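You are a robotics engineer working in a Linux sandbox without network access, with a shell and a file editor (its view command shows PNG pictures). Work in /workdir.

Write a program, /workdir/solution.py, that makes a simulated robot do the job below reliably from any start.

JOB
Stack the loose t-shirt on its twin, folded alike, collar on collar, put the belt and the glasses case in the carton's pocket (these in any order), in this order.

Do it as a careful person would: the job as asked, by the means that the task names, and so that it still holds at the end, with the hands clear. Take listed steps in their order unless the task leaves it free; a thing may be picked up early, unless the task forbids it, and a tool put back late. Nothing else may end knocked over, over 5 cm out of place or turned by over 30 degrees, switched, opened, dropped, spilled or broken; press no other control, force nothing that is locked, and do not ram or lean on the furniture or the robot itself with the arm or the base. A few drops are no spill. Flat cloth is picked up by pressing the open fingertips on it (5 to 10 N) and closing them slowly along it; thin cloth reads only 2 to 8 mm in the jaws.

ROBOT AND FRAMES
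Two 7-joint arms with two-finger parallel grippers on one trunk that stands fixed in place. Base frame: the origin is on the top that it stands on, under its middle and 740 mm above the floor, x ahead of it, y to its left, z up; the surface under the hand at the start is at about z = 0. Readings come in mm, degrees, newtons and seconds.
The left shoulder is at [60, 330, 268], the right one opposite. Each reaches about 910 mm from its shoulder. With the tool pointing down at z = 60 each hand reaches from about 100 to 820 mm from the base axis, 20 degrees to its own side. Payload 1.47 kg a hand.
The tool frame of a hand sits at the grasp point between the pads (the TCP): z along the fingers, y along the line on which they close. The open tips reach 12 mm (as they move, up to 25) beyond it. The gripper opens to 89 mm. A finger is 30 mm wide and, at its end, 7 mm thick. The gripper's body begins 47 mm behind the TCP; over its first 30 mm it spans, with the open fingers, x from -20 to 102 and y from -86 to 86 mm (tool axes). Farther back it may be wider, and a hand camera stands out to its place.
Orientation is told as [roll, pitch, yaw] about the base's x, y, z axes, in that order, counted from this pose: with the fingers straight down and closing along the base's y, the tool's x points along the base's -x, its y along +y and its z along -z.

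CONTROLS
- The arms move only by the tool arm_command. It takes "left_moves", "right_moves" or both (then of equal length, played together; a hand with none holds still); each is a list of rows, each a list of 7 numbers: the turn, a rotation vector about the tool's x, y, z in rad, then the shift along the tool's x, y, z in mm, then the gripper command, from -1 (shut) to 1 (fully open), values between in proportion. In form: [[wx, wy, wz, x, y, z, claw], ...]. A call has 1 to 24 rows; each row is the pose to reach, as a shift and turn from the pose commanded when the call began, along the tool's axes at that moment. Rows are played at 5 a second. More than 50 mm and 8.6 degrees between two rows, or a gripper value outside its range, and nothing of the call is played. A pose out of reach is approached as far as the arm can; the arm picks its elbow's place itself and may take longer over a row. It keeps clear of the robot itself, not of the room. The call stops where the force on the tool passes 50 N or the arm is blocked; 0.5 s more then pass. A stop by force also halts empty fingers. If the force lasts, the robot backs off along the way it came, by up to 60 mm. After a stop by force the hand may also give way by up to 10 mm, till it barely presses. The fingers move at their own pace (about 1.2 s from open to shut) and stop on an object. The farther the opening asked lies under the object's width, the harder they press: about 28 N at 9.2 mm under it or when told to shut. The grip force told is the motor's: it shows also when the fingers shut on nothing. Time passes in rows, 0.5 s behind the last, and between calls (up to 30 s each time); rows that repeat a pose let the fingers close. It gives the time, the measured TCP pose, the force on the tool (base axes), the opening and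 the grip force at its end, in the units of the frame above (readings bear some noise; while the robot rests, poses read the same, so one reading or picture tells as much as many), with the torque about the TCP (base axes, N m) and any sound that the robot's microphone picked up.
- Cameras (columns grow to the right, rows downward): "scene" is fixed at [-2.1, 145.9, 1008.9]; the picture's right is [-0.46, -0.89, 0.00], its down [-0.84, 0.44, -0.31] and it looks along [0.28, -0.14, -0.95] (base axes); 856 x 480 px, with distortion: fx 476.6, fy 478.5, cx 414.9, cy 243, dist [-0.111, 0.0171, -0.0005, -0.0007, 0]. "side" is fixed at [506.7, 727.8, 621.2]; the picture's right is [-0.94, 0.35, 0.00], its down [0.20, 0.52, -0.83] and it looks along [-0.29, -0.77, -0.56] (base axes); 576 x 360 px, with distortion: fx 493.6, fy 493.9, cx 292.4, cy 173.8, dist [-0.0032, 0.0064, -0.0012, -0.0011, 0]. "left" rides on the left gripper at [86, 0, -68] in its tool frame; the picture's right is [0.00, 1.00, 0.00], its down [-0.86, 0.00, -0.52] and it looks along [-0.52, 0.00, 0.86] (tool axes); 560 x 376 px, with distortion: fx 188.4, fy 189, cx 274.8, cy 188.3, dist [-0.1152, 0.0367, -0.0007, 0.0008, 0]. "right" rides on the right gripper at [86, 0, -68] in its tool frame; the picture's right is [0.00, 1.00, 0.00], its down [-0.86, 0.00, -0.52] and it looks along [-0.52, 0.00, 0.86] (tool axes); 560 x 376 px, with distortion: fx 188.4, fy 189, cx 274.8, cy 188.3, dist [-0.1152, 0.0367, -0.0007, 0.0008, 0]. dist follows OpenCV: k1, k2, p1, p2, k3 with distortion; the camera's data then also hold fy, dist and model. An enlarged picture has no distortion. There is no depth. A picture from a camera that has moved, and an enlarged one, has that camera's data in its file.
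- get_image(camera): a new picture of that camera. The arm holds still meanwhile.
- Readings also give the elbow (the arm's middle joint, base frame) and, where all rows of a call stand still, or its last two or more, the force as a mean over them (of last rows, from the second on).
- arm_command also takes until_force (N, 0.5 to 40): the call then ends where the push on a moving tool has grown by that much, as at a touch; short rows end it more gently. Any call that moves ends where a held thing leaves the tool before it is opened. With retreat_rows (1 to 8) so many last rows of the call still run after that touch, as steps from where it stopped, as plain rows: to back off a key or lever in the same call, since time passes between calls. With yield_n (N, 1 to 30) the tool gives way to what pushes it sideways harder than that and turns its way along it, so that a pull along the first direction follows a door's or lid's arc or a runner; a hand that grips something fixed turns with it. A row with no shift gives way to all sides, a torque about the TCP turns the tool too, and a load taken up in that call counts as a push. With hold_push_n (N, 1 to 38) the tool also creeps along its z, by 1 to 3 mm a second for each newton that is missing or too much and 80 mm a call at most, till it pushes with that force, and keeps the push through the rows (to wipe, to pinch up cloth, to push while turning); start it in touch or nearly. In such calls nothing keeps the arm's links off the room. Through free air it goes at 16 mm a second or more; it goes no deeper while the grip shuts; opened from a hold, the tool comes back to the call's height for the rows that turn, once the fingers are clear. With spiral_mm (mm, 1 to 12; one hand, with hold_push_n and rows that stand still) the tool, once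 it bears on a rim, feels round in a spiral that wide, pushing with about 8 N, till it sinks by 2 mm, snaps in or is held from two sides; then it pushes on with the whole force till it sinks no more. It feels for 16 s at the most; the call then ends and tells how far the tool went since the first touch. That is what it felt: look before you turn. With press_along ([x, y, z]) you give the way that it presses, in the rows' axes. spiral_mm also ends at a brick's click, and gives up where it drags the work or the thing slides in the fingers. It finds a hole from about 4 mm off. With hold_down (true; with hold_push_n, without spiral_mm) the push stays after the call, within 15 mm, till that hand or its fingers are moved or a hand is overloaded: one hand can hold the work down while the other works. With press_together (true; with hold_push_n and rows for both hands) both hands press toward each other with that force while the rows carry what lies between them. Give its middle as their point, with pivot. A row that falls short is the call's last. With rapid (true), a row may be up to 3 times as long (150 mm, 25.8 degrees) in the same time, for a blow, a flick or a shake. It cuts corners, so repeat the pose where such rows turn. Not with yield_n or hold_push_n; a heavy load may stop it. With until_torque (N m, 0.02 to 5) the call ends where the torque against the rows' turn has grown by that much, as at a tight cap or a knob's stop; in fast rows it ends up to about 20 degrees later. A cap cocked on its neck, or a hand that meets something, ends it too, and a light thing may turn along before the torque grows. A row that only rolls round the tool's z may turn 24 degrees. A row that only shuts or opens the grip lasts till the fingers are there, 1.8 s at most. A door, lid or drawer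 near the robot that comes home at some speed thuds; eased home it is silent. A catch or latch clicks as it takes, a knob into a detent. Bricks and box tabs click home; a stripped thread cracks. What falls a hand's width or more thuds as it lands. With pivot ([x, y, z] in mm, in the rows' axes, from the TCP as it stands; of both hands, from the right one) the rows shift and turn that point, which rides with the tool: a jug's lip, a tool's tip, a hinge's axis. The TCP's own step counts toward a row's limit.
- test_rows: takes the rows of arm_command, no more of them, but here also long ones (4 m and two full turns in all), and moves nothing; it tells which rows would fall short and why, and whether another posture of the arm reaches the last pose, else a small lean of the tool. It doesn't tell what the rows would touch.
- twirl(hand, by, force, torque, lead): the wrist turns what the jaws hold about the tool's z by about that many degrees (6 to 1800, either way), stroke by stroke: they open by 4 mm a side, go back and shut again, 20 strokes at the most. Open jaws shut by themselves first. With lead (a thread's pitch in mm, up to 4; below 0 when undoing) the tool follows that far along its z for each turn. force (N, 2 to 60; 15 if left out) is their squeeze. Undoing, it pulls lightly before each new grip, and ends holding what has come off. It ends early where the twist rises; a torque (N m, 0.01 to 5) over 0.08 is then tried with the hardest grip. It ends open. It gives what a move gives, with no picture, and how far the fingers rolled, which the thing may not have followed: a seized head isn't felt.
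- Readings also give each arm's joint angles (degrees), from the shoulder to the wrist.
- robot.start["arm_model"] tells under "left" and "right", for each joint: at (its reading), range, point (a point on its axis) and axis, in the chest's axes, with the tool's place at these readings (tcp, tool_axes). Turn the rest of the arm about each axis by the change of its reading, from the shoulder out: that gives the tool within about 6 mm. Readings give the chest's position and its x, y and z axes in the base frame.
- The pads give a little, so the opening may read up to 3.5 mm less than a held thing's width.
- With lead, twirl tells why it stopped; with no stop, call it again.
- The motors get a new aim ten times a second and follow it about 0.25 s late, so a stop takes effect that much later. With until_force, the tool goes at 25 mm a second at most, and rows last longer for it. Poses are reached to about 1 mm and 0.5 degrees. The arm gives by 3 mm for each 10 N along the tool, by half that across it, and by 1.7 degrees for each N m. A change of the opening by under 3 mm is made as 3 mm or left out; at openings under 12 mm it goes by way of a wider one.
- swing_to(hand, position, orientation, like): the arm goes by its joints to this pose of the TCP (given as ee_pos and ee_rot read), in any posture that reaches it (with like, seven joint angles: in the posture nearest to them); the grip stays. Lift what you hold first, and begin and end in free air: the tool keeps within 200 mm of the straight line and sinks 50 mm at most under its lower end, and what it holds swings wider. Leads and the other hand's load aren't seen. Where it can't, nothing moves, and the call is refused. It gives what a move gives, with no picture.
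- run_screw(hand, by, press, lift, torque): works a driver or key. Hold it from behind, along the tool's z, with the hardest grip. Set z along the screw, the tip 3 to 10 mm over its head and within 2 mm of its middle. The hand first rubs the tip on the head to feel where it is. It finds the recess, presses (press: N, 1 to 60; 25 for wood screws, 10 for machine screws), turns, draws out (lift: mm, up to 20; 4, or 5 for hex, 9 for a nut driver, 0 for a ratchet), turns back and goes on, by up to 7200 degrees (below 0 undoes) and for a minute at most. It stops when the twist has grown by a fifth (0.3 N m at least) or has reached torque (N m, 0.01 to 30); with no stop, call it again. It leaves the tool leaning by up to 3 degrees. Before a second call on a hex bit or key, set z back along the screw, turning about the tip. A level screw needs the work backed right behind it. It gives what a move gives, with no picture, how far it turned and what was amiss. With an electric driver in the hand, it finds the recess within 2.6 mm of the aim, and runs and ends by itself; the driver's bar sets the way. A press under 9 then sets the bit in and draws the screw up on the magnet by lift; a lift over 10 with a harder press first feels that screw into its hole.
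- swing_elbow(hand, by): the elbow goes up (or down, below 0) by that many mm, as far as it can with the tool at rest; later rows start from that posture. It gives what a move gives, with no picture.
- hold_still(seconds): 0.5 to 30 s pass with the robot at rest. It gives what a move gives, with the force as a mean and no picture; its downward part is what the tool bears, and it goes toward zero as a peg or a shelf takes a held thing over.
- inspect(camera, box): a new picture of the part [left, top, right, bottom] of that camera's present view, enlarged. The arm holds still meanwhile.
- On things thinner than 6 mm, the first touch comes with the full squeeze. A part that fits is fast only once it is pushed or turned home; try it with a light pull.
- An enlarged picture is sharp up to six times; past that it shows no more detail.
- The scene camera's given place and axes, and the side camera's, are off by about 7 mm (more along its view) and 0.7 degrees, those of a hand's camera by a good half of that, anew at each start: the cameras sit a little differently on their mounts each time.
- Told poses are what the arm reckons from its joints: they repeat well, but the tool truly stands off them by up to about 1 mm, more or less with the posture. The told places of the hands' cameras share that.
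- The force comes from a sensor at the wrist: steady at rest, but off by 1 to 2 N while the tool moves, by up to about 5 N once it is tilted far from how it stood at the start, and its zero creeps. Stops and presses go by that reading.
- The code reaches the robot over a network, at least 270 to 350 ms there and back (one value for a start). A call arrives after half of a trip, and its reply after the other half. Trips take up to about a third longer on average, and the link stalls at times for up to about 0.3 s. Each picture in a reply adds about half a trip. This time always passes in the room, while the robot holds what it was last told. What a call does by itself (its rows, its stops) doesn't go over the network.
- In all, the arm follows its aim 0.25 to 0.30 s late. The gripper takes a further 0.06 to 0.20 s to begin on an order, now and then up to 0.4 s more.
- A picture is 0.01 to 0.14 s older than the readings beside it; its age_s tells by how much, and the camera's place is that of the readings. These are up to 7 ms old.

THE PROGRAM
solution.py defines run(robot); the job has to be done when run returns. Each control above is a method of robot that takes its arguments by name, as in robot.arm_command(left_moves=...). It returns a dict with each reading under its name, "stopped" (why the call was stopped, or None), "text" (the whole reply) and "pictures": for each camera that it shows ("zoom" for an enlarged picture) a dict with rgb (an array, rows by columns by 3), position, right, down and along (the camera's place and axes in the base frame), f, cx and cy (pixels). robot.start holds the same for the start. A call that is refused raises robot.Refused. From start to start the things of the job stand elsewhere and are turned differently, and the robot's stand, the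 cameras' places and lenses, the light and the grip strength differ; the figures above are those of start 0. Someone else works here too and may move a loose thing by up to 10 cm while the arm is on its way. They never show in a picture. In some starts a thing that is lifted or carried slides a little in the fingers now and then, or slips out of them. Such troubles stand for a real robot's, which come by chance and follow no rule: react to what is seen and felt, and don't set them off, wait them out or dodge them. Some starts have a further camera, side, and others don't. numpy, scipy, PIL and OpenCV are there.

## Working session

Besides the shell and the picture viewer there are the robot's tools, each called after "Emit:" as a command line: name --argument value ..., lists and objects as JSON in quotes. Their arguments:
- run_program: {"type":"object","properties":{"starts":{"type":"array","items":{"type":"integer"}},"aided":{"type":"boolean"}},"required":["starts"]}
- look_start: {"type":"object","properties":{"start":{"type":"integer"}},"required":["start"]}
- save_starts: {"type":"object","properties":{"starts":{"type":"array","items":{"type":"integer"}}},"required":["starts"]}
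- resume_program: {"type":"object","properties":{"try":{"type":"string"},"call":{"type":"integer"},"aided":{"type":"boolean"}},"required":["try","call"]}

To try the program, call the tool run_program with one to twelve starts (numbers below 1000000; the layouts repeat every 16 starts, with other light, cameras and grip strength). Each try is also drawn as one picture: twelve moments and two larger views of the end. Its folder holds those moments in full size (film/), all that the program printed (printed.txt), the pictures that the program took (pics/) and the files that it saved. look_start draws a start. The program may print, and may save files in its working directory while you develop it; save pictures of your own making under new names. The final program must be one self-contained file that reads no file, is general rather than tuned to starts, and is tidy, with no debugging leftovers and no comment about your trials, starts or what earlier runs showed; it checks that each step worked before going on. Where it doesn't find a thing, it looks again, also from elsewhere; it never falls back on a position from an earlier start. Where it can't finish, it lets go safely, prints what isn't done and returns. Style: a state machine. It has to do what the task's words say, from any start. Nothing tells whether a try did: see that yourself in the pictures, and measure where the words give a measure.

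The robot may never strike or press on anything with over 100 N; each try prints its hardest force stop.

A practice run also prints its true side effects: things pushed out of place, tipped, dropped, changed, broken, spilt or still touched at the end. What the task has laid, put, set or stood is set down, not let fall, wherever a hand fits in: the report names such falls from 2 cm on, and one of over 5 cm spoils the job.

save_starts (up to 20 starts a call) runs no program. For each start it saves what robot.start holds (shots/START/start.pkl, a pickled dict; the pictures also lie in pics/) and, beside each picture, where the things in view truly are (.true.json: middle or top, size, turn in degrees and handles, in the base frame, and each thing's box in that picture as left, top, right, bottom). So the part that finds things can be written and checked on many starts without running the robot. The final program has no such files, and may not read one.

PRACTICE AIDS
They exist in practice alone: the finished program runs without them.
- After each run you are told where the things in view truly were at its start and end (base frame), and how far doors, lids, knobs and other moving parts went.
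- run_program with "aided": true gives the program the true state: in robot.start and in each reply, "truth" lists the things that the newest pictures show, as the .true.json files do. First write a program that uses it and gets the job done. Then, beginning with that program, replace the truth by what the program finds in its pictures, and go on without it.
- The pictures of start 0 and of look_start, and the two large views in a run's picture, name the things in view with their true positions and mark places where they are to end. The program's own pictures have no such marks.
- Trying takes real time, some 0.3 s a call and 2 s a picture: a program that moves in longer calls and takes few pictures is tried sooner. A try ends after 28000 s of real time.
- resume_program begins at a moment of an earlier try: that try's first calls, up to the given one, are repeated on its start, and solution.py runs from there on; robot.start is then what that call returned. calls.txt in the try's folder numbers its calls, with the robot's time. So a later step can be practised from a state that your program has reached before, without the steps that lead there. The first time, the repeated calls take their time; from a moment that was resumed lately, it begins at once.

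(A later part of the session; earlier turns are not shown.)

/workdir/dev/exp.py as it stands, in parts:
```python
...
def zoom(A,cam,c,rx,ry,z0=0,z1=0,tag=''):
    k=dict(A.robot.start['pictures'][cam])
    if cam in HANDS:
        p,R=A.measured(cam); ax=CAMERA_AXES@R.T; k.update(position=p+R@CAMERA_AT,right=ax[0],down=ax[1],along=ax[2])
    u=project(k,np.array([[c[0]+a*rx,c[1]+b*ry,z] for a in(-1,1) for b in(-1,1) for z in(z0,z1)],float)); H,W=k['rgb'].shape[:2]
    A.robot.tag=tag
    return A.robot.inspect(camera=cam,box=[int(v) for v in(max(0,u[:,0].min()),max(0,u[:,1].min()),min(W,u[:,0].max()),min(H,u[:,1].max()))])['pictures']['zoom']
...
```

Emit:
run_program --starts '[1048,1049,1050,1051,1052,1053,1054,1055,1056,1057,1058,1059]'

```text
start 1048: the program ran to its end; ended at 414 s after 181 calls; force stops 0; side effects: none; picture: runs/039_start1048/film.png
truly, at the start (base frame, mm): yellow t-shirt middle [521.0, 205.0, 30.0], its own corners (two of the hem, then the upper outer ends) [[494.0, 179.0, 8.0], [521.0, 186.0, 1.0], [604.0, 144.0, 1.0], [461.0, 290.0, 1.0]], the middle of its top edge [553.0, 244.0, 1.0], 21% lying open; belt middle [141.0, 600.0, 13.0], turned 0.0 degrees; carton's pocket top [424.0, 409.0, 4.0], turned -91.0 degrees; glasses case middle [180.0, 440.0, 18.0], turned -99.0 degrees; little bottle middle [324.0, -197.0, 39.0], turned -45.0 degrees; little bottle middle [456.0, -201.0, 39.0], turned -120.0 degrees; scrap tray middle [378.0, 817.0, 20.0], turned -90.0 degrees; soap middle [390.0, -225.0, 28.0], turned -82.0 degrees
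truly, at the end (base frame, mm): yellow t-shirt middle [415.0, 573.0, 37.0], its own corners (two of the hem, then the upper outer ends) [[496.0, 578.0, 40.0], [501.0, 554.0, 41.0], [432.0, 529.0, 38.0], [468.0, 603.0, 37.0]], the middle of its top edge [523.0, 576.0, 26.0], 27% lying open; belt middle [353.0, 409.0, 17.0], turned -150.0 degrees; carton's pocket top [424.0, 410.0, 4.0], turned -91.0 degrees; glasses case middle [483.0, 411.0, 22.0], turned -91.0 degrees; returns carton middle [425.0, 529.0, 23.0], turned -91.0 degrees; little bottle middle [456.0, -329.0, 39.0], turned -70.0 degrees; pink towel middle [338.0, -546.0, 4.0], its own corners [[188.0, -402.0, 3.0], [196.0, -680.0, 7.0], [487.0, -693.0, 3.0], [487.0, -397.0, 3.0]], 97% lying open; soap middle [390.0, -305.0, 28.0], turned -96.0 degrees; folded yellow t-shirt middle [424.0, 573.0, 14.0], turned -91.0 degrees; nail brush middle [324.0, -265.0, 35.0], turned -96.0 degrees; little bottle middle [456.0, -265.0, 39.0], turned -95.0 degrees; soap middle [390.0, -225.0, 28.0], turned -82.0 degrees; gift box middle [338.0, -265.0, 17.0], turned 0.0 degrees; little bottle middle [324.0, -197.0, 39.0], turned -45.0 degrees; little bottle middle [456.0, -201.0, 39.0], turned -120.0 degrees

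start 1049: the program ran to its end; ended at 395 s after 173 calls; force stops 0; side effects: none; picture: runs/039_start1049/film.png
truly, at the start (base frame, mm): yellow t-shirt middle [456.0, -116.0, 30.0], its own corners (two of the hem, then the upper outer ends) [[428.0, -141.0, 7.0], [455.0, -135.0, 1.0], [536.0, -180.0, 1.0], [399.0, -29.0, 1.0]], the middle of its top edge [489.0, -79.0, 1.0], 21% lying open; belt middle [193.0, 66.0, 13.0], turned -146.0 degrees; carton's pocket top [433.0, 116.0, 4.0], turned -90.0 degrees; glasses case middle [60.0, 162.0, 18.0], turned -151.0 degrees; returns carton middle [433.0, 235.0, 23.0], turned -90.0 degrees; folded yellow t-shirt middle [431.0, 277.0, 14.0], turned -91.0 degrees; little bottle middle [456.0, -501.0, 39.0], turned -120.0 degrees; scrap tray middle [378.0, 517.0, 20.0], turned -90.0 degrees; little bottle middle [324.0, -497.0, 39.0], turned -45.0 degrees; soap middle [390.0, -525.0, 28.0], turned -82.0 degrees
truly, at the end (base frame, mm): yellow t-shirt middle [423.0, 275.0, 37.0], its own corners (two of the hem, then the upper outer ends) [[515.0, 288.0, 41.0], [510.0, 243.0, 32.0], [469.0, 255.0, 33.0], [464.0, 347.0, 39.0]], the middle of its top edge [529.0, 275.0, 27.0], 27% lying open; belt middle [363.0, 114.0, 17.0], turned -176.0 degrees; carton's pocket top [433.0, 116.0, 4.0], turned -90.0 degrees; glasses case middle [491.0, 115.0, 22.0], turned -90.0 degrees; little bottle middle [324.0, -497.0, 39.0], turned -45.0 degrees; little bottle middle [456.0, -501.0, 39.0], turned -120.0 degrees; soap middle [390.0, -525.0, 28.0], turned -82.0 degrees; nail brush middle [324.0, -565.0, 35.0], turned -96.0 degrees; little bottle middle [456.0, -565.0, 39.0], turned -95.0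 degrees; scrap tray middle [378.0, 517.0, 20.0], turned -90.0 degrees; soap middle [390.0, -605.0, 28.0], turned -96.0 degrees; little bottle middle [456.0, -629.0, 39.0], turned -70.0 degrees; gift box middle [338.0, -565.0, 17.0], turned 0.0 degrees; folded yellow t-shirt middle [431.0, 277.0, 14.0], turned -91.0 degrees; blue roller middle [398.0, 654.0, 40.0], turned -90.0 degrees; returns carton middle [433.0, 235.0, 23.0], turned -90.0 degrees

start 1050: the program ran to its end; ended at 382 s after 169 calls; force stops 0; side effects: none; picture: runs/039_start1050/film.png
truly, at the start (base frame, mm): yellow t-shirt middle [489.0, -102.0, 30.0], its own corners (two of the hem, then the upper outer ends) [[460.0, -126.0, 8.0], [487.0, -121.0, 1.0], [567.0, -170.0, 1.0], [436.0, -13.0, 1.0]], the middle of its top edge [524.0, -66.0, 1.0], 21% lying open; belt middle [158.0, 17.0, 13.0], turned 46.0 degrees; carton's pocket top [412.0, 118.0, 4.0], turned -89.0 degrees; glasses case middle [89.0, 174.0, 18.0], turned 16.0 degrees; folded yellow t-shirt middle [407.0, 280.0, 14.0], turned -90.0 degrees; returns carton middle [410.0, 237.0, 23.0], turned -89.0 degrees; scrap tray middle [378.0, 517.0, 20.0], turned -90.0 degrees
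truly, at the end (base frame, mm): yellow t-shirt middle [399.0, 280.0, 36.0], its own corners (two of the hem, then the upper outer ends) [[491.0, 283.0, 43.0], [496.0, 253.0, 35.0], [436.0, 252.0, 33.0], [435.0, 322.0, 40.0]], the middle of its top edge [507.0, 283.0, 32.0], 26% lying open; belt middle [341.0, 117.0, 17.0], turned 17.0 degrees; carton's pocket top [412.0, 118.0, 4.0], turned -89.0 degrees; glasses case middle [471.0, 120.0, 22.0], turned 91.0 degrees; little bottle middle [324.0, -497.0, 39.0], turned -45.0 degrees; little bottle middle [456.0, -501.0, 39.0], turned -120.0 degrees; soap middle [390.0, -525.0, 28.0], turned -82.0 degrees; nail brush middle [324.0, -565.0, 35.0], turned -96.0 degrees; little bottle middle [456.0, -565.0, 39.0], turned -95.0 degrees; scrap tray middle [378.0, 517.0, 20.0], turned -90.0 degrees; soap middle [390.0, -605.0, 28.0], turned -96.0 degrees; little bottle middle [456.0, -629.0, 39.0], turned -70.0 degrees; gift box middle [338.0, -565.0, 17.0], turned 0.0 degrees; folded yellow t-shirt middle [408.0, 280.0, 14.0], turned -90.0 degrees; blue roller middle [398.0, 654.0, 40.0], turned -90.0 degrees; returns carton middle [410.0, 237.0, 23.0], turned -89.0 degrees

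start 1051: the program ran to its end; ended at 421 s after 185 calls; force stops 0; side effects: none; picture: runs/039_start1051/film.png
truly, at the start (base frame, mm): yellow t-shirt middle [429.0, 187.0, 30.0], its own corners (two of the hem, then the upper outer ends) [[392.0, 180.0, 7.0], [418.0, 171.0, 1.0], [465.0, 91.0, 1.0], [425.0, 291.0, 1.0]], the middle of its top edge [477.0, 202.0, 1.0], 21% lying open; belt middle [178.0, 378.0, 13.0], turned -170.0 degrees; carton's pocket top [421.0, 417.0, 4.0], turned -89.0 degrees; glasses case middle [78.0, 536.0, 18.0], turned -162.0 degrees; little bottle middle [324.0, -197.0, 39.0], turned -45.0 degrees; little bottle middle [456.0, -201.0, 39.0], turned -120.0 degrees; soap middle [390.0, -225.0, 28.0], turned -82.0 degrees; nail brush middle [324.0, -265.0, 35.0], turned -96.0 degrees; little bottle middle [456.0, -265.0, 39.0], turned -95.0 degrees; gift box middle [338.0, -265.0, 17.0], turned 0.0 degrees; soap middle [390.0, -305.0, 28.0], turned -96.0 degrees
truly, at the end (base frame, mm): yellow t-shirt middle [411.0, 588.0, 39.0], its own corners (two of the hem, then the upper outer ends) [[511.0, 623.0, 31.0], [496.0, 603.0, 34.0], [432.0, 529.0, 37.0], [432.0, 587.0, 42.0]], the middle of its top edge [519.0, 580.0, 27.0], 25% lying open; belt middle [348.0, 423.0, 17.0], turned 70.0 degrees; carton's pocket top [420.0, 419.0, 4.0], turned -89.0 degrees; glasses case middle [474.0, 422.0, 22.0], turned 90.0 degrees; returns carton middle [418.0, 538.0, 23.0], turned -89.0 degrees; little bottle middle [456.0, -329.0, 39.0], turned -70.0 degrees; pink towel middle [338.0, -546.0, 4.0], its own corners [[188.0, -402.0, 3.0], [196.0, -680.0, 7.0], [487.0, -693.0, 3.0], [487.0, -397.0, 3.0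]], 97% lying open; soap middle [390.0, -305.0, 28.0], turned -96.0 degrees; folded yellow t-shirt middle [416.0, 581.0, 14.0], turned -90.0 degrees; nail brush middle [324.0, -265.0, 35.0], turned -96.0 degrees; little bottle middle [456.0, -265.0, 39.0], turned -95.0 degrees; soap middle [390.0, -225.0, 28.0], turned -82.0 degrees; gift box middle [338.0, -265.0, 17.0], turned 0.0 degrees; little bottle middle [324.0, -197.0, 39.0], turned -45.0 degrees; little bottle middle [456.0, -201.0, 39.0], turned -120.0 degrees

start 1052: the program ran to its end; ended at 365 s after 159 calls; force stops 0; side effects: none; picture: runs/039_start1052/film.png
truly, at the start (base frame, mm): yellow t-shirt middle [532.0, -78.0, 30.0], its own corners (two of the hem, then the upper outer ends) [[502.0, -101.0, 8.0], [529.0, -97.0, 1.0], [607.0, -149.0, 1.0], [482.0, 13.0, 1.0]], the middle of its top edge [568.0, -44.0, 1.0], 21% lying open; belt middle [89.0, 180.0, 13.0], turned -5.0 degrees; carton's pocket top [514.0, 114.0, 4.0], turned -90.0 degrees; glasses case middle [231.0, 212.0, 18.0], turned 170.0 degrees; folded yellow t-shirt middle [511.0, 276.0, 14.0], turned -90.0 degrees; scrap tray middle [378.0, 517.0, 20.0], turned -90.0 degrees; returns carton middle [514.0, 233.0, 23.0], turned -90.0 degrees; blue roller middle [398.0, 654.0, 40.0], turned -90.0 degrees; blue roller middle [398.0, 706.0, 40.0], turned -90.0 degrees; thumb nut middle [485.0, 785.0, 70.0], turned -90.0 degrees; leaflet middle [627.0, 785.0, 133.0], turned -90.0 degrees; guide bar middle [485.0, 785.0, 54.0], turned -90.0 degrees; blue roller middle [398.0, 758.0, 40.0], turned -90.0 degrees
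truly, at the end (base frame, mm): yellow t-shirt middle [500.0, 275.0, 38.0], its own corners (two of the hem, then the upper outer ends) [[587.0, 281.0, 39.0], [578.0, 239.0, 32.0], [546.0, 217.0, 39.0], [533.0, 314.0, 38.0]], the middle of its top edge [612.0, 276.0, 33.0], 26% lying open; belt middle [444.0, 110.0, 17.0], turned -5.0 degrees; carton's pocket top [514.0, 114.0, 4.0], turned -90.0 degrees; glasses case middle [573.0, 112.0, 22.0], turned -91.0 degrees; little bottle middle [324.0, -497.0, 39.0], turned -45.0 degrees; little bottle middle [456.0, -501.0, 39.0], turned -120.0 degrees; soap middle [390.0, -525.0, 28.0], turned -82.0 degrees; nail brush middle [324.0, -565.0, 35.0], turned -96.0 degrees; little bottle middle [456.0, -565.0, 39.0], turned -95.0 degrees; scrap tray middle [378.0, 517.0, 20.0], turned -90.0 degrees; soap middle [390.0, -605.0, 28.0], turned -96.0 degrees; little bottle middle [456.0, -629.0, 39.0], turned -70.0 degrees; gift box middle [338.0, -565.0, 17.0], turned 0.0 degrees; blue roller middle [398.0, 654.0, 40.0], turned -90.0 degrees; folded yellow t-shirt middle [512.0, 276.0, 14.0], turned -90.0 degrees; blue roller middle [398.0, 706.0, 40.0], turned -90.0 degrees

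start 1053: the program ran to its end; ended at 386 s after 161 calls; force stops 0; side effects: none; picture: runs/039_start1053/film.png
truly, at the start (base frame, mm): yellow t-shirt middle [459.0, -116.0, 30.0], its own corners (two of the hem, then the upper outer ends) [[425.0, -133.0, 8.0], [452.0, -135.0, 1.0], [519.0, -200.0, 1.0], [426.0, -17.0, 1.0]], the middle of its top edge [500.0, -89.0, 1.0], 21% lying open; belt middle [101.0, 72.0, 13.0], turned -163.0 degrees; carton's pocket top [421.0, 106.0, 4.0], turned -92.0 degrees; glasses case middle [88.0, 187.0, 18.0], turned -106.0 degrees; folded yellow t-shirt middle [424.0, 268.0, 14.0], turned -93.0 degrees; returns carton middle [425.0, 225.0, 23.0], turned -92.0 degrees; scrap tray middle [328.0, 517.0, 20.0], turned -90.0 degrees
truly, at the end (base frame, mm): yellow t-shirt middle [415.0, 270.0, 38.0], its own corners (two of the hem, then the upper outer ends) [[515.0, 280.0, 40.0], [511.0, 236.0, 33.0], [450.0, 273.0, 32.0], [438.0, 332.0, 37.0]], the middle of its top edge [525.0, 266.0, 33.0], 27% lying open; belt middle [346.0, 112.0, 17.0], turned 105.0 degrees; carton's pocket top [421.0, 106.0, 4.0], turned -92.0 degrees; glasses case middle [473.0, 103.0, 22.0], turned -93.0 degrees; little bottle middle [406.0, -501.0, 39.0], turned -120.0 degrees; soap middle [340.0, -525.0, 28.0], turned -82.0 degrees; little bottle middle [406.0, -565.0, 39.0], turned -95.0 degrees; little bottle middle [274.0, -497.0, 39.0], turned -45.0 degrees; nail brush middle [274.0, -565.0, 35.0], turned -96.0 degrees; soap middle [340.0, -605.0, 28.0], turned -96.0 degrees; scrap tray middle [328.0, 517.0, 20.0], turned -90.0 degrees; little bottle middle [406.0, -629.0, 39.0], turned -70.0 degrees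; blue roller middle [348.0, 654.0, 40.0], turned -90.0 degrees; folded yellow t-shirt middle [425.0, 268.0, 14.0], turned -93.0 degrees; gift box middle [288.0, -565.0, 17.0], turned 0.0 degrees; returns carton middle [425.0, 225.0, 23.0], turned -92.0 degrees

start 1054: the program ran to its end; ended at 411 s after 181 calls; force stops 0; side effects: none; picture: runs/039_start1054/film.png
truly, at the start (base frame, mm): yellow t-shirt middle [467.0, -48.0, 30.0], its own corners (two of the hem, then the upper outer ends) [[431.0, -60.0, 7.0], [459.0, -65.0, 1.0], [516.0, -138.0, 1.0], [449.0, 55.0, 1.0]], the middle of its top edge [512.0, -26.0, 1.0], 22% lying open; belt middle [172.0, 134.0, 13.0], turned -139.0 degrees; carton's pocket top [503.0, 161.0, 4.0], turned -86.0 degrees; glasses case middle [257.0, 268.0, 18.0], turned -42.0 degrees; folded yellow t-shirt middle [489.0, 322.0, 14.0], turned -86.0 degrees; returns carton middle [495.0, 279.0, 23.0], turned -86.0 degrees
truly, at the end (base frame, mm): yellow t-shirt middle [481.0, 326.0, 36.0], its own corners (two of the hem, then the upper outer ends) [[567.0, 358.0, 38.0], [568.0, 298.0, 31.0], [494.0, 307.0, 38.0], [525.0, 372.0, 34.0]], the middle of its top edge [594.0, 329.0, 26.0], 28% lying open; belt middle [434.0, 157.0, 17.0], turned -167.0 degrees; carton's pocket top [506.0, 162.0, 4.0], turned -86.0 degrees; glasses case middle [563.0, 167.0, 22.0], turned -86.0 degrees; little bottle middle [324.0, -447.0, 39.0], turned -45.0 degrees; soap middle [390.0, -475.0, 28.0], turned -82.0 degrees; nail brush middle [324.0, -515.0, 35.0], turned -96.0 degrees; little bottle middle [456.0, -451.0, 39.0], turned -120.0 degrees; little bottle middle [456.0, -515.0, 39.0], turned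 -95.0 degrees; soap middle [390.0, -555.0, 28.0], turned -96.0 degrees; little bottle middle [456.0, -579.0, 39.0], turned -70.0 degrees; gift box middle [338.0, -515.0, 17.0], turned 0.0 degrees; scrap tray middle [378.0, 567.0, 20.0], turned -90.0 degrees; folded yellow t-shirt middle [493.0, 323.0, 14.0], turned -87.0 degrees; returns carton middle [497.0, 280.0, 23.0], turned -86.0 degrees; blue roller middle [398.0, 704.0, 40.0], turned -90.0 degrees

start 1055: the program ran to its end; ended at 342 s after 160 calls; force stops 0; side effects: none; picture: runs/039_start1055/film.png
truly, at the start (base frame, mm): yellow t-shirt middle [487.0, -119.0, 30.0], its own corners (two of the hem, then the upper outer ends) [[456.0, -142.0, 8.0], [484.0, -138.0, 1.0], [561.0, -191.0, 1.0], [439.0, -27.0, 1.0]], the middle of its top edge [523.0, -85.0, 1.0], 21% lying open; belt middle [221.0, 90.0, 13.0], turned 105.0 degrees; carton's pocket top [431.0, 114.0, 4.0], turned -93.0 degrees; glasses case middle [89.0, 192.0, 18.0], turned 180.0 degrees; folded yellow t-shirt middle [437.0, 276.0, 14.0], turned -94.0 degrees; returns carton middle [437.0, 233.0, 23.0], turned -93.0 degrees
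truly, at the end (base frame, mm): yellow t-shirt middle [435.0, 281.0, 37.0], its own corners (two of the hem, then the upper outer ends) [[526.0, 297.0, 38.0], [520.0, 252.0, 38.0], [457.0, 259.0, 39.0], [478.0, 350.0, 43.0]], the middle of its top edge [548.0, 272.0, 26.0], 27% lying open; belt middle [360.0, 115.0, 17.0], turned 72.0 degrees; carton's pocket top [431.0, 114.0, 4.0], turned -93.0 degrees; glasses case middle [492.0, 110.0, 22.0], turned -94.0 degrees; little bottle middle [324.0, -497.0, 39.0], turned -45.0 degrees; little bottle middle [456.0, -501.0, 39.0], turned -120.0 degrees; soap middle [390.0, -525.0, 28.0], turned -82.0 degrees; nail brush middle [324.0, -565.0, 35.0], turned -96.0 degrees; little bottle middle [456.0, -565.0, 39.0], turned -95.0 degrees; scrap tray middle [378.0, 517.0, 20.0], turned -90.0 degrees; soap middle [390.0, -605.0, 28.0], turned -96.0 degrees; little bottle middle [456.0, -629.0, 39.0], turned -70.0 degrees; gift box middle [338.0, -565.0, 17.0], turned 0.0 degrees; blue roller middle [398.0, 654.0, 40.0], turned -90.0 degrees; folded yellow t-shirt middle [438.0, 276.0, 14.0], turned -94.0 degrees; returns carton middle [437.0, 233.0, 23.0], turned -93.0 degrees

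start 1056: the program ran to its end; ended at 376 s after 169 calls; force stops 0; side effects: none; picture: runs/039_start1056/film.png
truly, at the start (base frame, mm): yellow t-shirt middle [536.0, -81.0, 30.0], its own corners (two of the hem, then the upper outer ends) [[505.0, -103.0, 7.0], [533.0, -100.0, 1.0], [609.0, -153.0, 1.0], [488.0, 11.0, 1.0]], the middle of its top edge [573.0, -47.0, 1.0], 21% lying open; belt middle [129.0, 42.0, 13.0], turned -114.0 degrees; carton's pocket top [446.0, 108.0, 4.0], turned -88.0 degrees; glasses case middle [225.0, 121.0, 18.0], turned 17.0 degrees; folded yellow t-shirt middle [437.0, 269.0, 14.0], turned -88.0 degrees; returns carton middle [441.0, 227.0, 23.0], turned -88.0 degrees; scrap tray middle [378.0, 517.0, 20.0], turned -90.0 degrees; blue roller middle [398.0, 654.0, 40.0], turned -90.0 degrees; little bottle middle [456.0, -501.0, 39.0], turned -120.0 degrees
truly, at the end (base frame, mm): yellow t-shirt middle [429.0, 265.0, 36.0], its own corners (two of the hem, then the upper outer ends) [[521.0, 293.0, 41.0], [528.0, 188.0, 26.0], [428.0, 246.0, 30.0], [461.0, 319.0, 39.0]], the middle of its top edge [542.0, 273.0, 29.0], 31% lying open; belt middle [372.0, 98.0, 17.0], turned -82.0 degrees; carton's pocket top [446.0, 108.0, 4.0], turned -88.0 degrees; glasses case middle [499.0, 105.0, 22.0], turned 92.0 degrees; little bottle middle [324.0, -497.0, 39.0], turned -45.0 degrees; little bottle middle [456.0, -501.0, 39.0], turned -120.0 degrees; soap middle [390.0, -525.0, 28.0], turned -82.0 degrees; nail brush middle [324.0, -565.0, 35.0], turned -96.0 degrees; little bottle middle [456.0, -565.0, 39.0], turned -95.0 degrees; scrap tray middle [378.0, 517.0, 20.0], turned -90.0 degrees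; soap middle [390.0, -605.0, 28.0], turned -96.0 degrees; little bottle middle [456.0, -629.0, 39.0], turned -70.0 degrees; gift box middle [338.0, -565.0, 17.0], turned 0.0 degrees; blue roller middle [398.0, 654.0, 40.0], turned -90.0 degrees; folded yellow t-shirt middle [438.0, 269.0, 14.0], turned -88.0 degrees; returns carton middle [441.0, 227.0, 23.0], turned -88.0 degrees

start 1057: the program ran to its end; ended at 426 s after 190 calls; force stops 0; side effects: none; picture: runs/039_start1057/film.png
truly, at the start (base frame, mm): yellow t-shirt middle [431.0, 84.0, 30.0], its own corners (two of the hem, then the upper outer ends) [[404.0, 58.0, 8.0], [431.0, 65.0, 1.0], [514.0, 22.0, 1.0], [372.0, 169.0, 1.0]], the middle of its top edge [463.0, 123.0, 1.0], 22% lying open; belt middle [192.0, 356.0, 13.0], turned -164.0 degrees; carton's pocket top [463.0, 307.0, 4.0], turned -92.0 degrees; glasses case middle [210.0, 522.0, 18.0], turned 22.0 degrees; thumb nut middle [311.0, 985.0, 70.0], turned -90.0 degrees; little bottle middle [324.0, -297.0, 39.0], turned -45.0 degrees; scrap tray middle [378.0, 717.0, 20.0], turned -90.0 degrees; guide bar middle [311.0, 985.0, 54.0], turned -90.0 degrees; little bottle middle [456.0, -301.0, 39.0], turned -120.0 degrees
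truly, at the end (base frame, mm): yellow t-shirt middle [460.0, 473.0, 39.0], its own corners (two of the hem, then the upper outer ends) [[553.0, 485.0, 37.0], [544.0, 475.0, 36.0], [496.0, 436.0, 47.0], [499.0, 531.0, 43.0]], the middle of its top edge [565.0, 471.0, 27.0], 25% lying open; belt middle [393.0, 303.0, 17.0], turned 75.0 degrees; carton's pocket top [465.0, 305.0, 4.0], turned -91.0 degrees; glasses case middle [522.0, 302.0, 22.0], turned -91.0 degrees; little bottle middle [456.0, -429.0, 39.0], turned -70.0 degrees; soap middle [390.0, -405.0, 28.0], turned -96.0 degrees; nail brush middle [324.0, -365.0, 35.0], turned -96.0 degrees; little bottle middle [456.0, -365.0, 39.0], turned -95.0 degrees; folded yellow t-shirt middle [467.0, 468.0, 14.0], turned -92.0 degrees; returns carton middle [468.0, 424.0, 23.0], turned -91.0 degrees; soap middle [390.0, -325.0, 28.0], turned -82.0 degrees; little bottle middle [324.0, -297.0, 39.0], turned -45.0 degrees; little bottle middle [456.0, -301.0, 39.0], turned -120.0 degrees; gift box middle [338.0, -365.0, 17.0], turned 0.0 degrees; pink towel middle [338.0, -646.0, 4.0], its own corners [[188.0, -502.0, 3.0], [196.0, -780.0, 7.0], [487.0, -793.0, 3.0], [487.0, -497.0, 3.0]], 97% lying open; scrap tray middle [378.0, 717.0, 20.0], turned -90.0 degrees

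start 1058: the program ran to its end; ended at 369 s after 159 calls; force stops 0; side effects: none; picture: runs/039_start1058/film.png
truly, at the start (base frame, mm): yellow t-shirt middle [463.0, -113.0, 30.0], its own corners (two of the hem, then the upper outer ends) [[428.0, -128.0, 7.0], [455.0, -131.0, 1.0], [516.0, -202.0, 1.0], [440.0, -12.0, 1.0]], the middle of its top edge [507.0, -90.0, 1.0], 21% lying open; belt middle [243.0, 125.0, 13.0], turned -174.0 degrees; carton's pocket top [433.0, 116.0, 4.0], turned -90.0 degrees; glasses case middle [176.0, 239.0, 18.0], turned 157.0 degrees; folded yellow t-shirt middle [431.0, 277.0, 14.0], turned -91.0 degrees; returns carton middle [433.0, 235.0, 23.0], turned -90.0 degrees; scrap tray middle [378.0, 517.0, 20.0], turned -90.0 degrees
truly, at the end (base frame, mm): yellow t-shirt middle [428.0, 283.0, 38.0], its own corners (two of the hem, then the upper outer ends) [[523.0, 295.0, 37.0], [506.0, 242.0, 32.0], [489.0, 228.0, 39.0], [477.0, 344.0, 35.0]], the middle of its top edge [541.0, 279.0, 26.0], 26% lying open; belt middle [363.0, 115.0, 17.0], turned 96.0 degrees; carton's pocket top [433.0, 116.0, 4.0], turned -90.0 degrees; glasses case middle [493.0, 115.0, 22.0], turned -91.0 degrees; little bottle middle [324.0, -497.0, 39.0], turned -45.0 degrees; little bottle middle [456.0, -501.0, 39.0], turned -120.0 degrees; soap middle [390.0, -525.0, 28.0], turned -82.0 degrees; nail brush middle [324.0, -565.0, 35.0], turned -96.0 degrees; little bottle middle [456.0, -565.0, 39.0], turned -95.0 degrees; scrap tray middle [378.0, 517.0, 20.0], turned -90.0 degrees; soap middle [390.0, -605.0, 28.0], turned -96.0 degrees; little bottle middle [456.0, -629.0, 39.0], turned -70.0 degrees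; gift box middle [338.0, -565.0, 17.0], turned 0.0 degrees; folded yellow t-shirt middle [432.0, 278.0, 14.0], turned -91.0 degrees; blue roller middle [398.0, 654.0, 40.0], turned -90.0 degrees; returns carton middle [433.0, 235.0, 23.0], turned -90.0 degrees

start 1059: the program ran to its end; ended at 369 s after 161 calls; force stops 0; side effects: none; picture: runs/039_start1059/film.png
truly, at the start (base frame, mm): yellow t-shirt middle [456.0, -105.0, 30.0], its own corners (two of the hem, then the upper outer ends) [[419.0, -113.0, 7.0], [446.0, -121.0, 1.0], [495.0, -200.0, 1.0], [448.0, -1.0, 1.0]], the middle of its top edge [503.0, -88.0, 1.0], 21% lying open; belt middle [217.0, 68.0, 13.0], turned 11.0 degrees; carton's pocket top [457.0, 116.0, 4.0], turned -91.0 degrees; glasses case middle [80.0, 150.0, 18.0], turned -31.0 degrees; returns carton middle [460.0, 235.0, 23.0], turned -91.0 degrees; folded yellow t-shirt middle [458.0, 277.0, 14.0], turned -92.0 degrees; scrap tray middle [328.0, 517.0, 20.0], turned -90.0 degrees
truly, at the end (base frame, mm): yellow t-shirt middle [453.0, 283.0, 37.0], its own corners (two of the hem, then the upper outer ends) [[541.0, 295.0, 34.0], [539.0, 242.0, 30.0], [484.0, 223.0, 38.0], [504.0, 338.0, 34.0]], the middle of its top edge [563.0, 277.0, 26.0], 27% lying open; belt middle [388.0, 116.0, 17.0], turned -20.0 degrees; carton's pocket top [461.0, 116.0, 4.0], turned -91.0 degrees; glasses case middle [517.0, 113.0, 22.0], turned -91.0 degrees; little bottle middle [406.0, -501.0, 39.0], turned -120.0 degrees; soap middle [340.0, -525.0, 28.0], turned -82.0 degrees; little bottle middle [406.0, -565.0, 39.0], turned -95.0 degrees; little bottle middle [274.0, -497.0, 39.0], turned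 -45.0 degrees; nail brush middle [274.0, -565.0, 35.0], turned -96.0 degrees; soap middle [340.0, -605.0, 28.0], turned -96.0 degrees; scrap tray middle [328.0, 517.0, 20.0], turned -90.0 degrees; little bottle middle [406.0, -629.0, 39.0], turned -70.0 degrees; blue roller middle [348.0, 654.0, 40.0], turned -90.0 degrees; gift box middle [288.0, -565.0, 17.0], turned 0.0 degrees; folded yellow t-shirt middle [463.0, 277.0, 14.0], turned -92.0 degrees; returns carton middle [463.0, 235.0, 23.0], turned -91.0 degrees
```

```bash
cd /workdir && for d in runs/039_*; do echo "$d: $(cat $d/printed.txt | tr '\n' ';')"; done; python3 dev/fpile.py 039; python3 - <<'EOF'
import glob,cv2,numpy as np
ims=[]
for d in sorted(glob.glob('runs/039_start*')):
    f=sorted(glob.glob(d+'/pics/*zoom.png'))[-1]; im=cv2.resize(cv2.imread(f),(380,340)); cv2.putText(im,d[-4:],(3,16),0,.6,(0,255,0),2); ims.append(im)
cv2.imwrite('/tmp/b.png',np.vstack([np.hstack(ims[i:i+4]) for i in range(0,12,4)]))
EOF
```

```text
runs/039_start1048: 
runs/039_start1049: 
runs/039_start1050: 
runs/039_start1051: 
runs/039_start1052: 
runs/039_start1053: 
runs/039_start1054: 
runs/039_start1055: 
runs/039_start1056: 
runs/039_start1057: 
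runs/039_start1058: 
runs/039_start1059: 
039_start1048 twin [215. 179.] front,left,back,right [ 1  5  6 -1] larger [7. 4.] tips [107.   6.] sail [-18.  12.] landings 1
039_start1049 twin [218. 180.] front,left,back,right [0 0 3 6] larger [3. 6.] tips [108.  -1.] sail [-15.  -3.] landings 1
039_start1050 twin [217. 180.] front,left,back,right [ 1 -3  2 -1] larger [ 3. -4.] tips [109.  -0.] sail [-19.  12.] landings 3
039_start1051 twin [221. 182.] front,left,back,right [ 4  5 -2  4] larger [2. 9.] tips [114.  -5.] sail [-12.  -2.] landings 2
039_start1052 twin [217. 180.] front,left,back,right [ 3 -3 10 -3] larger [13. -6.] tips [109.   2.] sail [-13.  10.] landings 1
039_start1053 twin [220. 182.] front,left,back,right [-1  2  0  6] larger [-1.  8.] tips [108.  -0.] sail [-19.   3.] landings 1
039_start1054 twin [218. 182.] front,left,back,right [4 5 4 1] larger [8. 7.] tips [111.  -4.] sail [-14.   3.] landings 1
039_start1055 twin [215. 178.] front,left,back,right [11  6 -2  1] larger [10.  6.] tips [116.   5.] sail [-8.  0.] landings 1
039_start1056 twin [222. 184.] front,left,back,right [ 3  5  5 24] larger [ 8. 29.] tips [112.  -0.] sail [-13.   8.] landings 3
039_start1057 twin [217. 181.] front,left,back,right [ 1  1  2 -4] larger [ 3. -3.] tips [108.   9.] sail [-12.   5.] landings 1
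039_start1058 twin [219. 180.] front,left,back,right [ 9 -2 -3 -2] larger [ 7. -5.] tips [116.  -0.] sail [-9.  2.] landings 1
039_start1059 twin [219. 181.] front,left,back,right [ 5  4  6 -3] larger [10.  1.] tips [112.  -1.] sail [-17.   8.] landings 1
[  3.5   1.9   2.6   2.4 110.7   0.9 -14.1   4.9] [3.5 3.3 3.6 7.3 2.9 4.  3.5 5. ]
```

View /tmp/a.png

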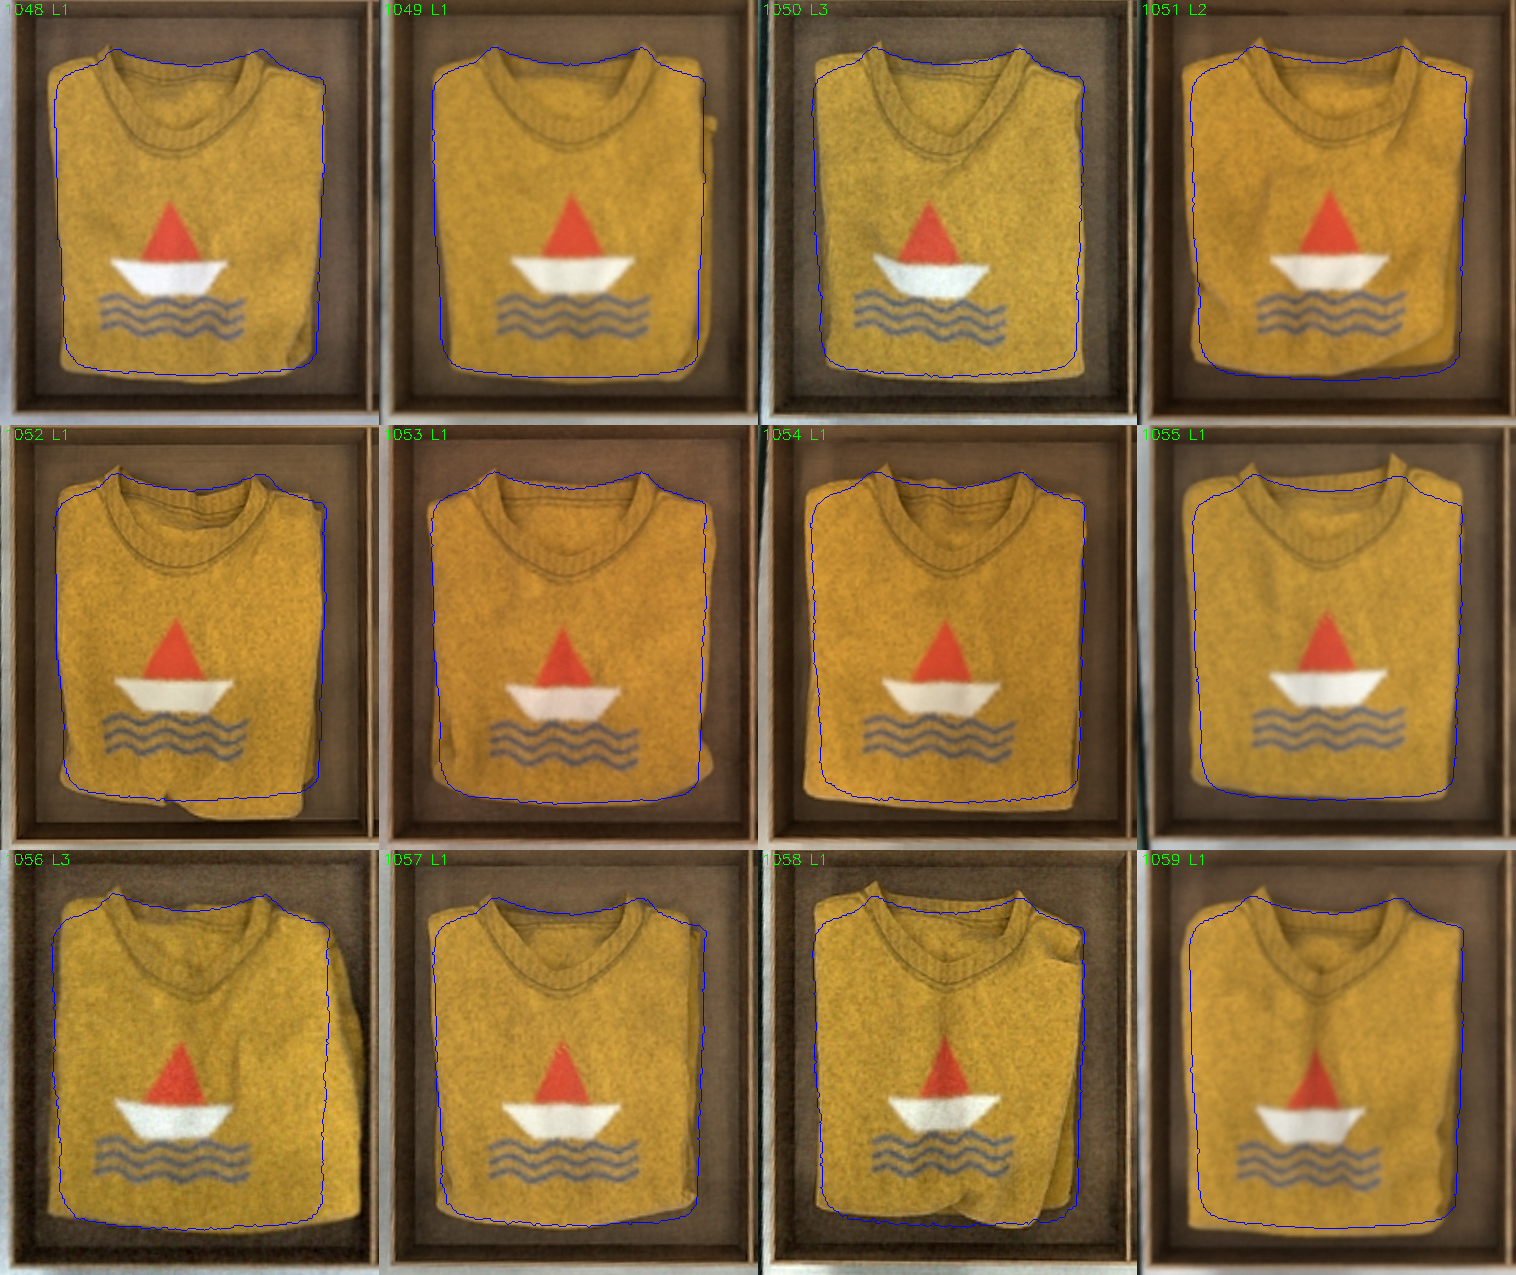

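View /tmp/b.png

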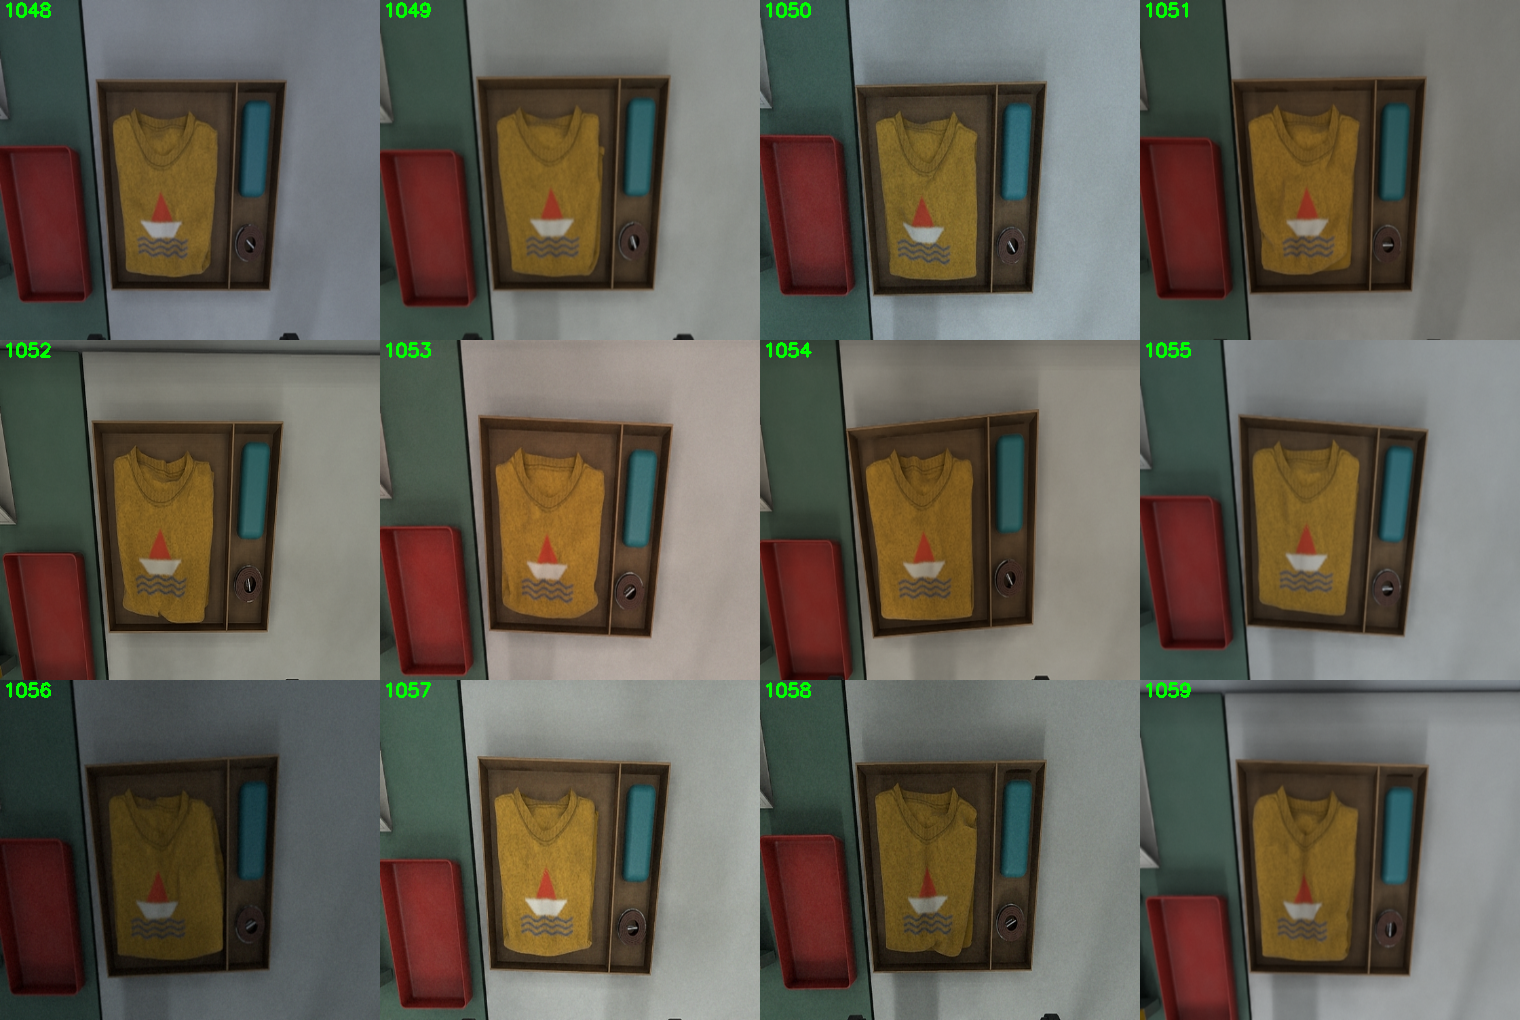

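```bash
cd /workdir && cat dev/fseq.py | head -30; cat dev/fland.py | head -30; ls runs/039_start1056/pics | grep png; grep -l take_back runs/*/log.txt 2>/dev/null | head -30
```

```text
# fseq.py RUN STARTS: spy-less or not; pictures of the loose shirt in plan view
import sys,glob,numpy as np,cv2
sys.path.insert(0,'/workdir/dev'); from fpile import *
rows=[]; N=int(sys.argv[1])
for n in sys.argv[2:]:
    d=glob.glob('runs/0*_start%s'%n)[-1]; z=sorted(glob.glob(d+'/pics/*zoom.png')); white=S.table_colour(load(sorted(glob.glob(d+'/pics/*_left.png'))[1])['rgb']); row=[]; last=None
    for f in z[4:]:
        p=load(f)
        if p['position'][2]<400: break
        H,W=p['rgb'].shape[:2]; r=p['along']+p['right']*(W/2-p['cx'])/p['f']+p['down']*(H/2-p['cy'])/p['f']; t=(4-p['position'][2])/r[2]; c=(p['position']+t*r)[:2]
        P=S.Plan(p,white,c,(290,320),4); O=[o for o in P.outlines(P.shirt,62000) if P.whole(o)]
        if not O or (last is not None and abs(S.area(O[0])/last-1)<.05): continue
        last=S.area(O[0]); B=S.Box(O[0]); g=np.stack(np.meshgrid(np.arange(240,-240,-1.1),np.arange(1,-1,-1.1/(B.size[1]/2+12))*(B.size[1]/2+12),indexing='ij'),-1); xy=B.origin+g@np.array([B.ahead,B.left])
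        px=S.project(p,np.insert(xy.reshape(-1,2),2,4,axis=1)).astype(np.float32).reshape(g.shape); im=cv2.remap(p['rgb'],px,None,1)[...,::-1]
        im=np.clip(im*(180/np.percentile(im[...,2],85)),0,255).astype(np.uint8); cv2.putText(im,n,(3,14),0,.5,(0,255,0),1); row.append(im)
    rows.append(np.hstack(row[-N:]))
W=max(r.shape[1] for r in rows); rows=[np.pad(r,((0,0),(0,W-r.shape[1]),(0,0))) for r in rows]; k=max(1,1950//W)
while len(rows)%k: rows.append(rows[0]*0)
cv2.imwrite('/tmp/a.png',np.vstack([np.hstack(rows[i:i+k]) for i in range(0,len(rows),k)]))
# fland.py RUN STARTS: spy-less runs; strip on the table and each landing
import sys,glob,numpy as np,cv2
sys.path.insert(0,'/workdir/dev'); from fpile import *
rows=[]
for n in sys.argv[2:]:
    d='runs/%s_start%s'%(sys.argv[1],n); z=sorted(glob.glob(d+'/pics/*zoom.png')); white=S.table_colour(load(sorted(glob.glob(d+'/pics/*_left.png'))[1])['rgb'])
    P,p=plan(z[2],white); C=S.find_carton(P); o=[o for o in P.outlines(P.shirt,25000) if C.gap(o).max()<0][0]
    tw=C.local(C.origin+(o-C.origin)*460/435); T=S.Box(C.origin+(o-C.origin)*460/435); tp=C.local(T.origin)
    I=[i for i,f in enumerate(z) if 250<load(f)['position'][2]<350]; C=S.find_carton(plan(z[I[0]-1],white)[0]); F=S.Frame(C.point(*tp),C.angle); row=[]
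    im=cv2.imread(z[I[0]-2]); h,w=im.shape[:2]; im=cv2.resize(im[:,w//2-h//3:w//2+h//3],(200,300)); row.append(np.clip(im*(170/np.percentile(im[...,2],85)),0,255).astype(np.uint8))
    for i in I:
        p=load(z[i]); g=np.stack(np.meshgrid(np.arange(150,-150,-1),np.arange(135,-135,-1),indexing='ij'),-1); xy=F.origin+g@np.array([F.ahead,F.left])
        px=S.project(p,np.insert(xy.reshape(-1,2),2,32,axis=1)).astype(np.float32).reshape(g.shape); im=cv2.remap(p['rgb'],px,None,1)[...,::-1]
        im=np.clip(im*(170/np.percentile(im[...,2],85)),0,255).astype(np.uint8); q=tw-tp
        cv2.polylines(im,[np.stack([135-q[:,1],150-q[:,0]],-1).round().astype(np.int32)],True,(255,0,0),1); cv2.putText(im,n,(3,14),0,.5,(0,255,0),1); row.append(im)
    r=np.hstack(row); rows.append(np.pad(r,((0,0),(0,200+270*6-r.shape[1]),(0,0))))
cv2.imwrite('/tmp/a.png',np.vstack(rows))
000_left.png
000_right.png
000_scene.png
000_side.png
004_left.png
006_left.png
009_zoom.png
012_zoom.png
014_zoom.png
017_left.png
019_left.png
021_zoom.png
052_zoom.png
069_zoom.png
084_zoom.png
097_zoom.png
100_zoom.png
111_zoom.png
112_zoom.png
117_zoom.png
118_zoom.png
123_zoom.png
124_zoom.png
133_zoom.png
161_zoom.png
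163_left.png
167_zoom.png
180_zoom.png
183_left.png
187_zoom.png
200_zoom.png
runs/028_start309/log.txt
runs/028_start313/log.txt
runs/029_start329/log.txt
runs/029_start331/log.txt
runs/030_start352/log.txt
runs/030_start357/log.txt
```

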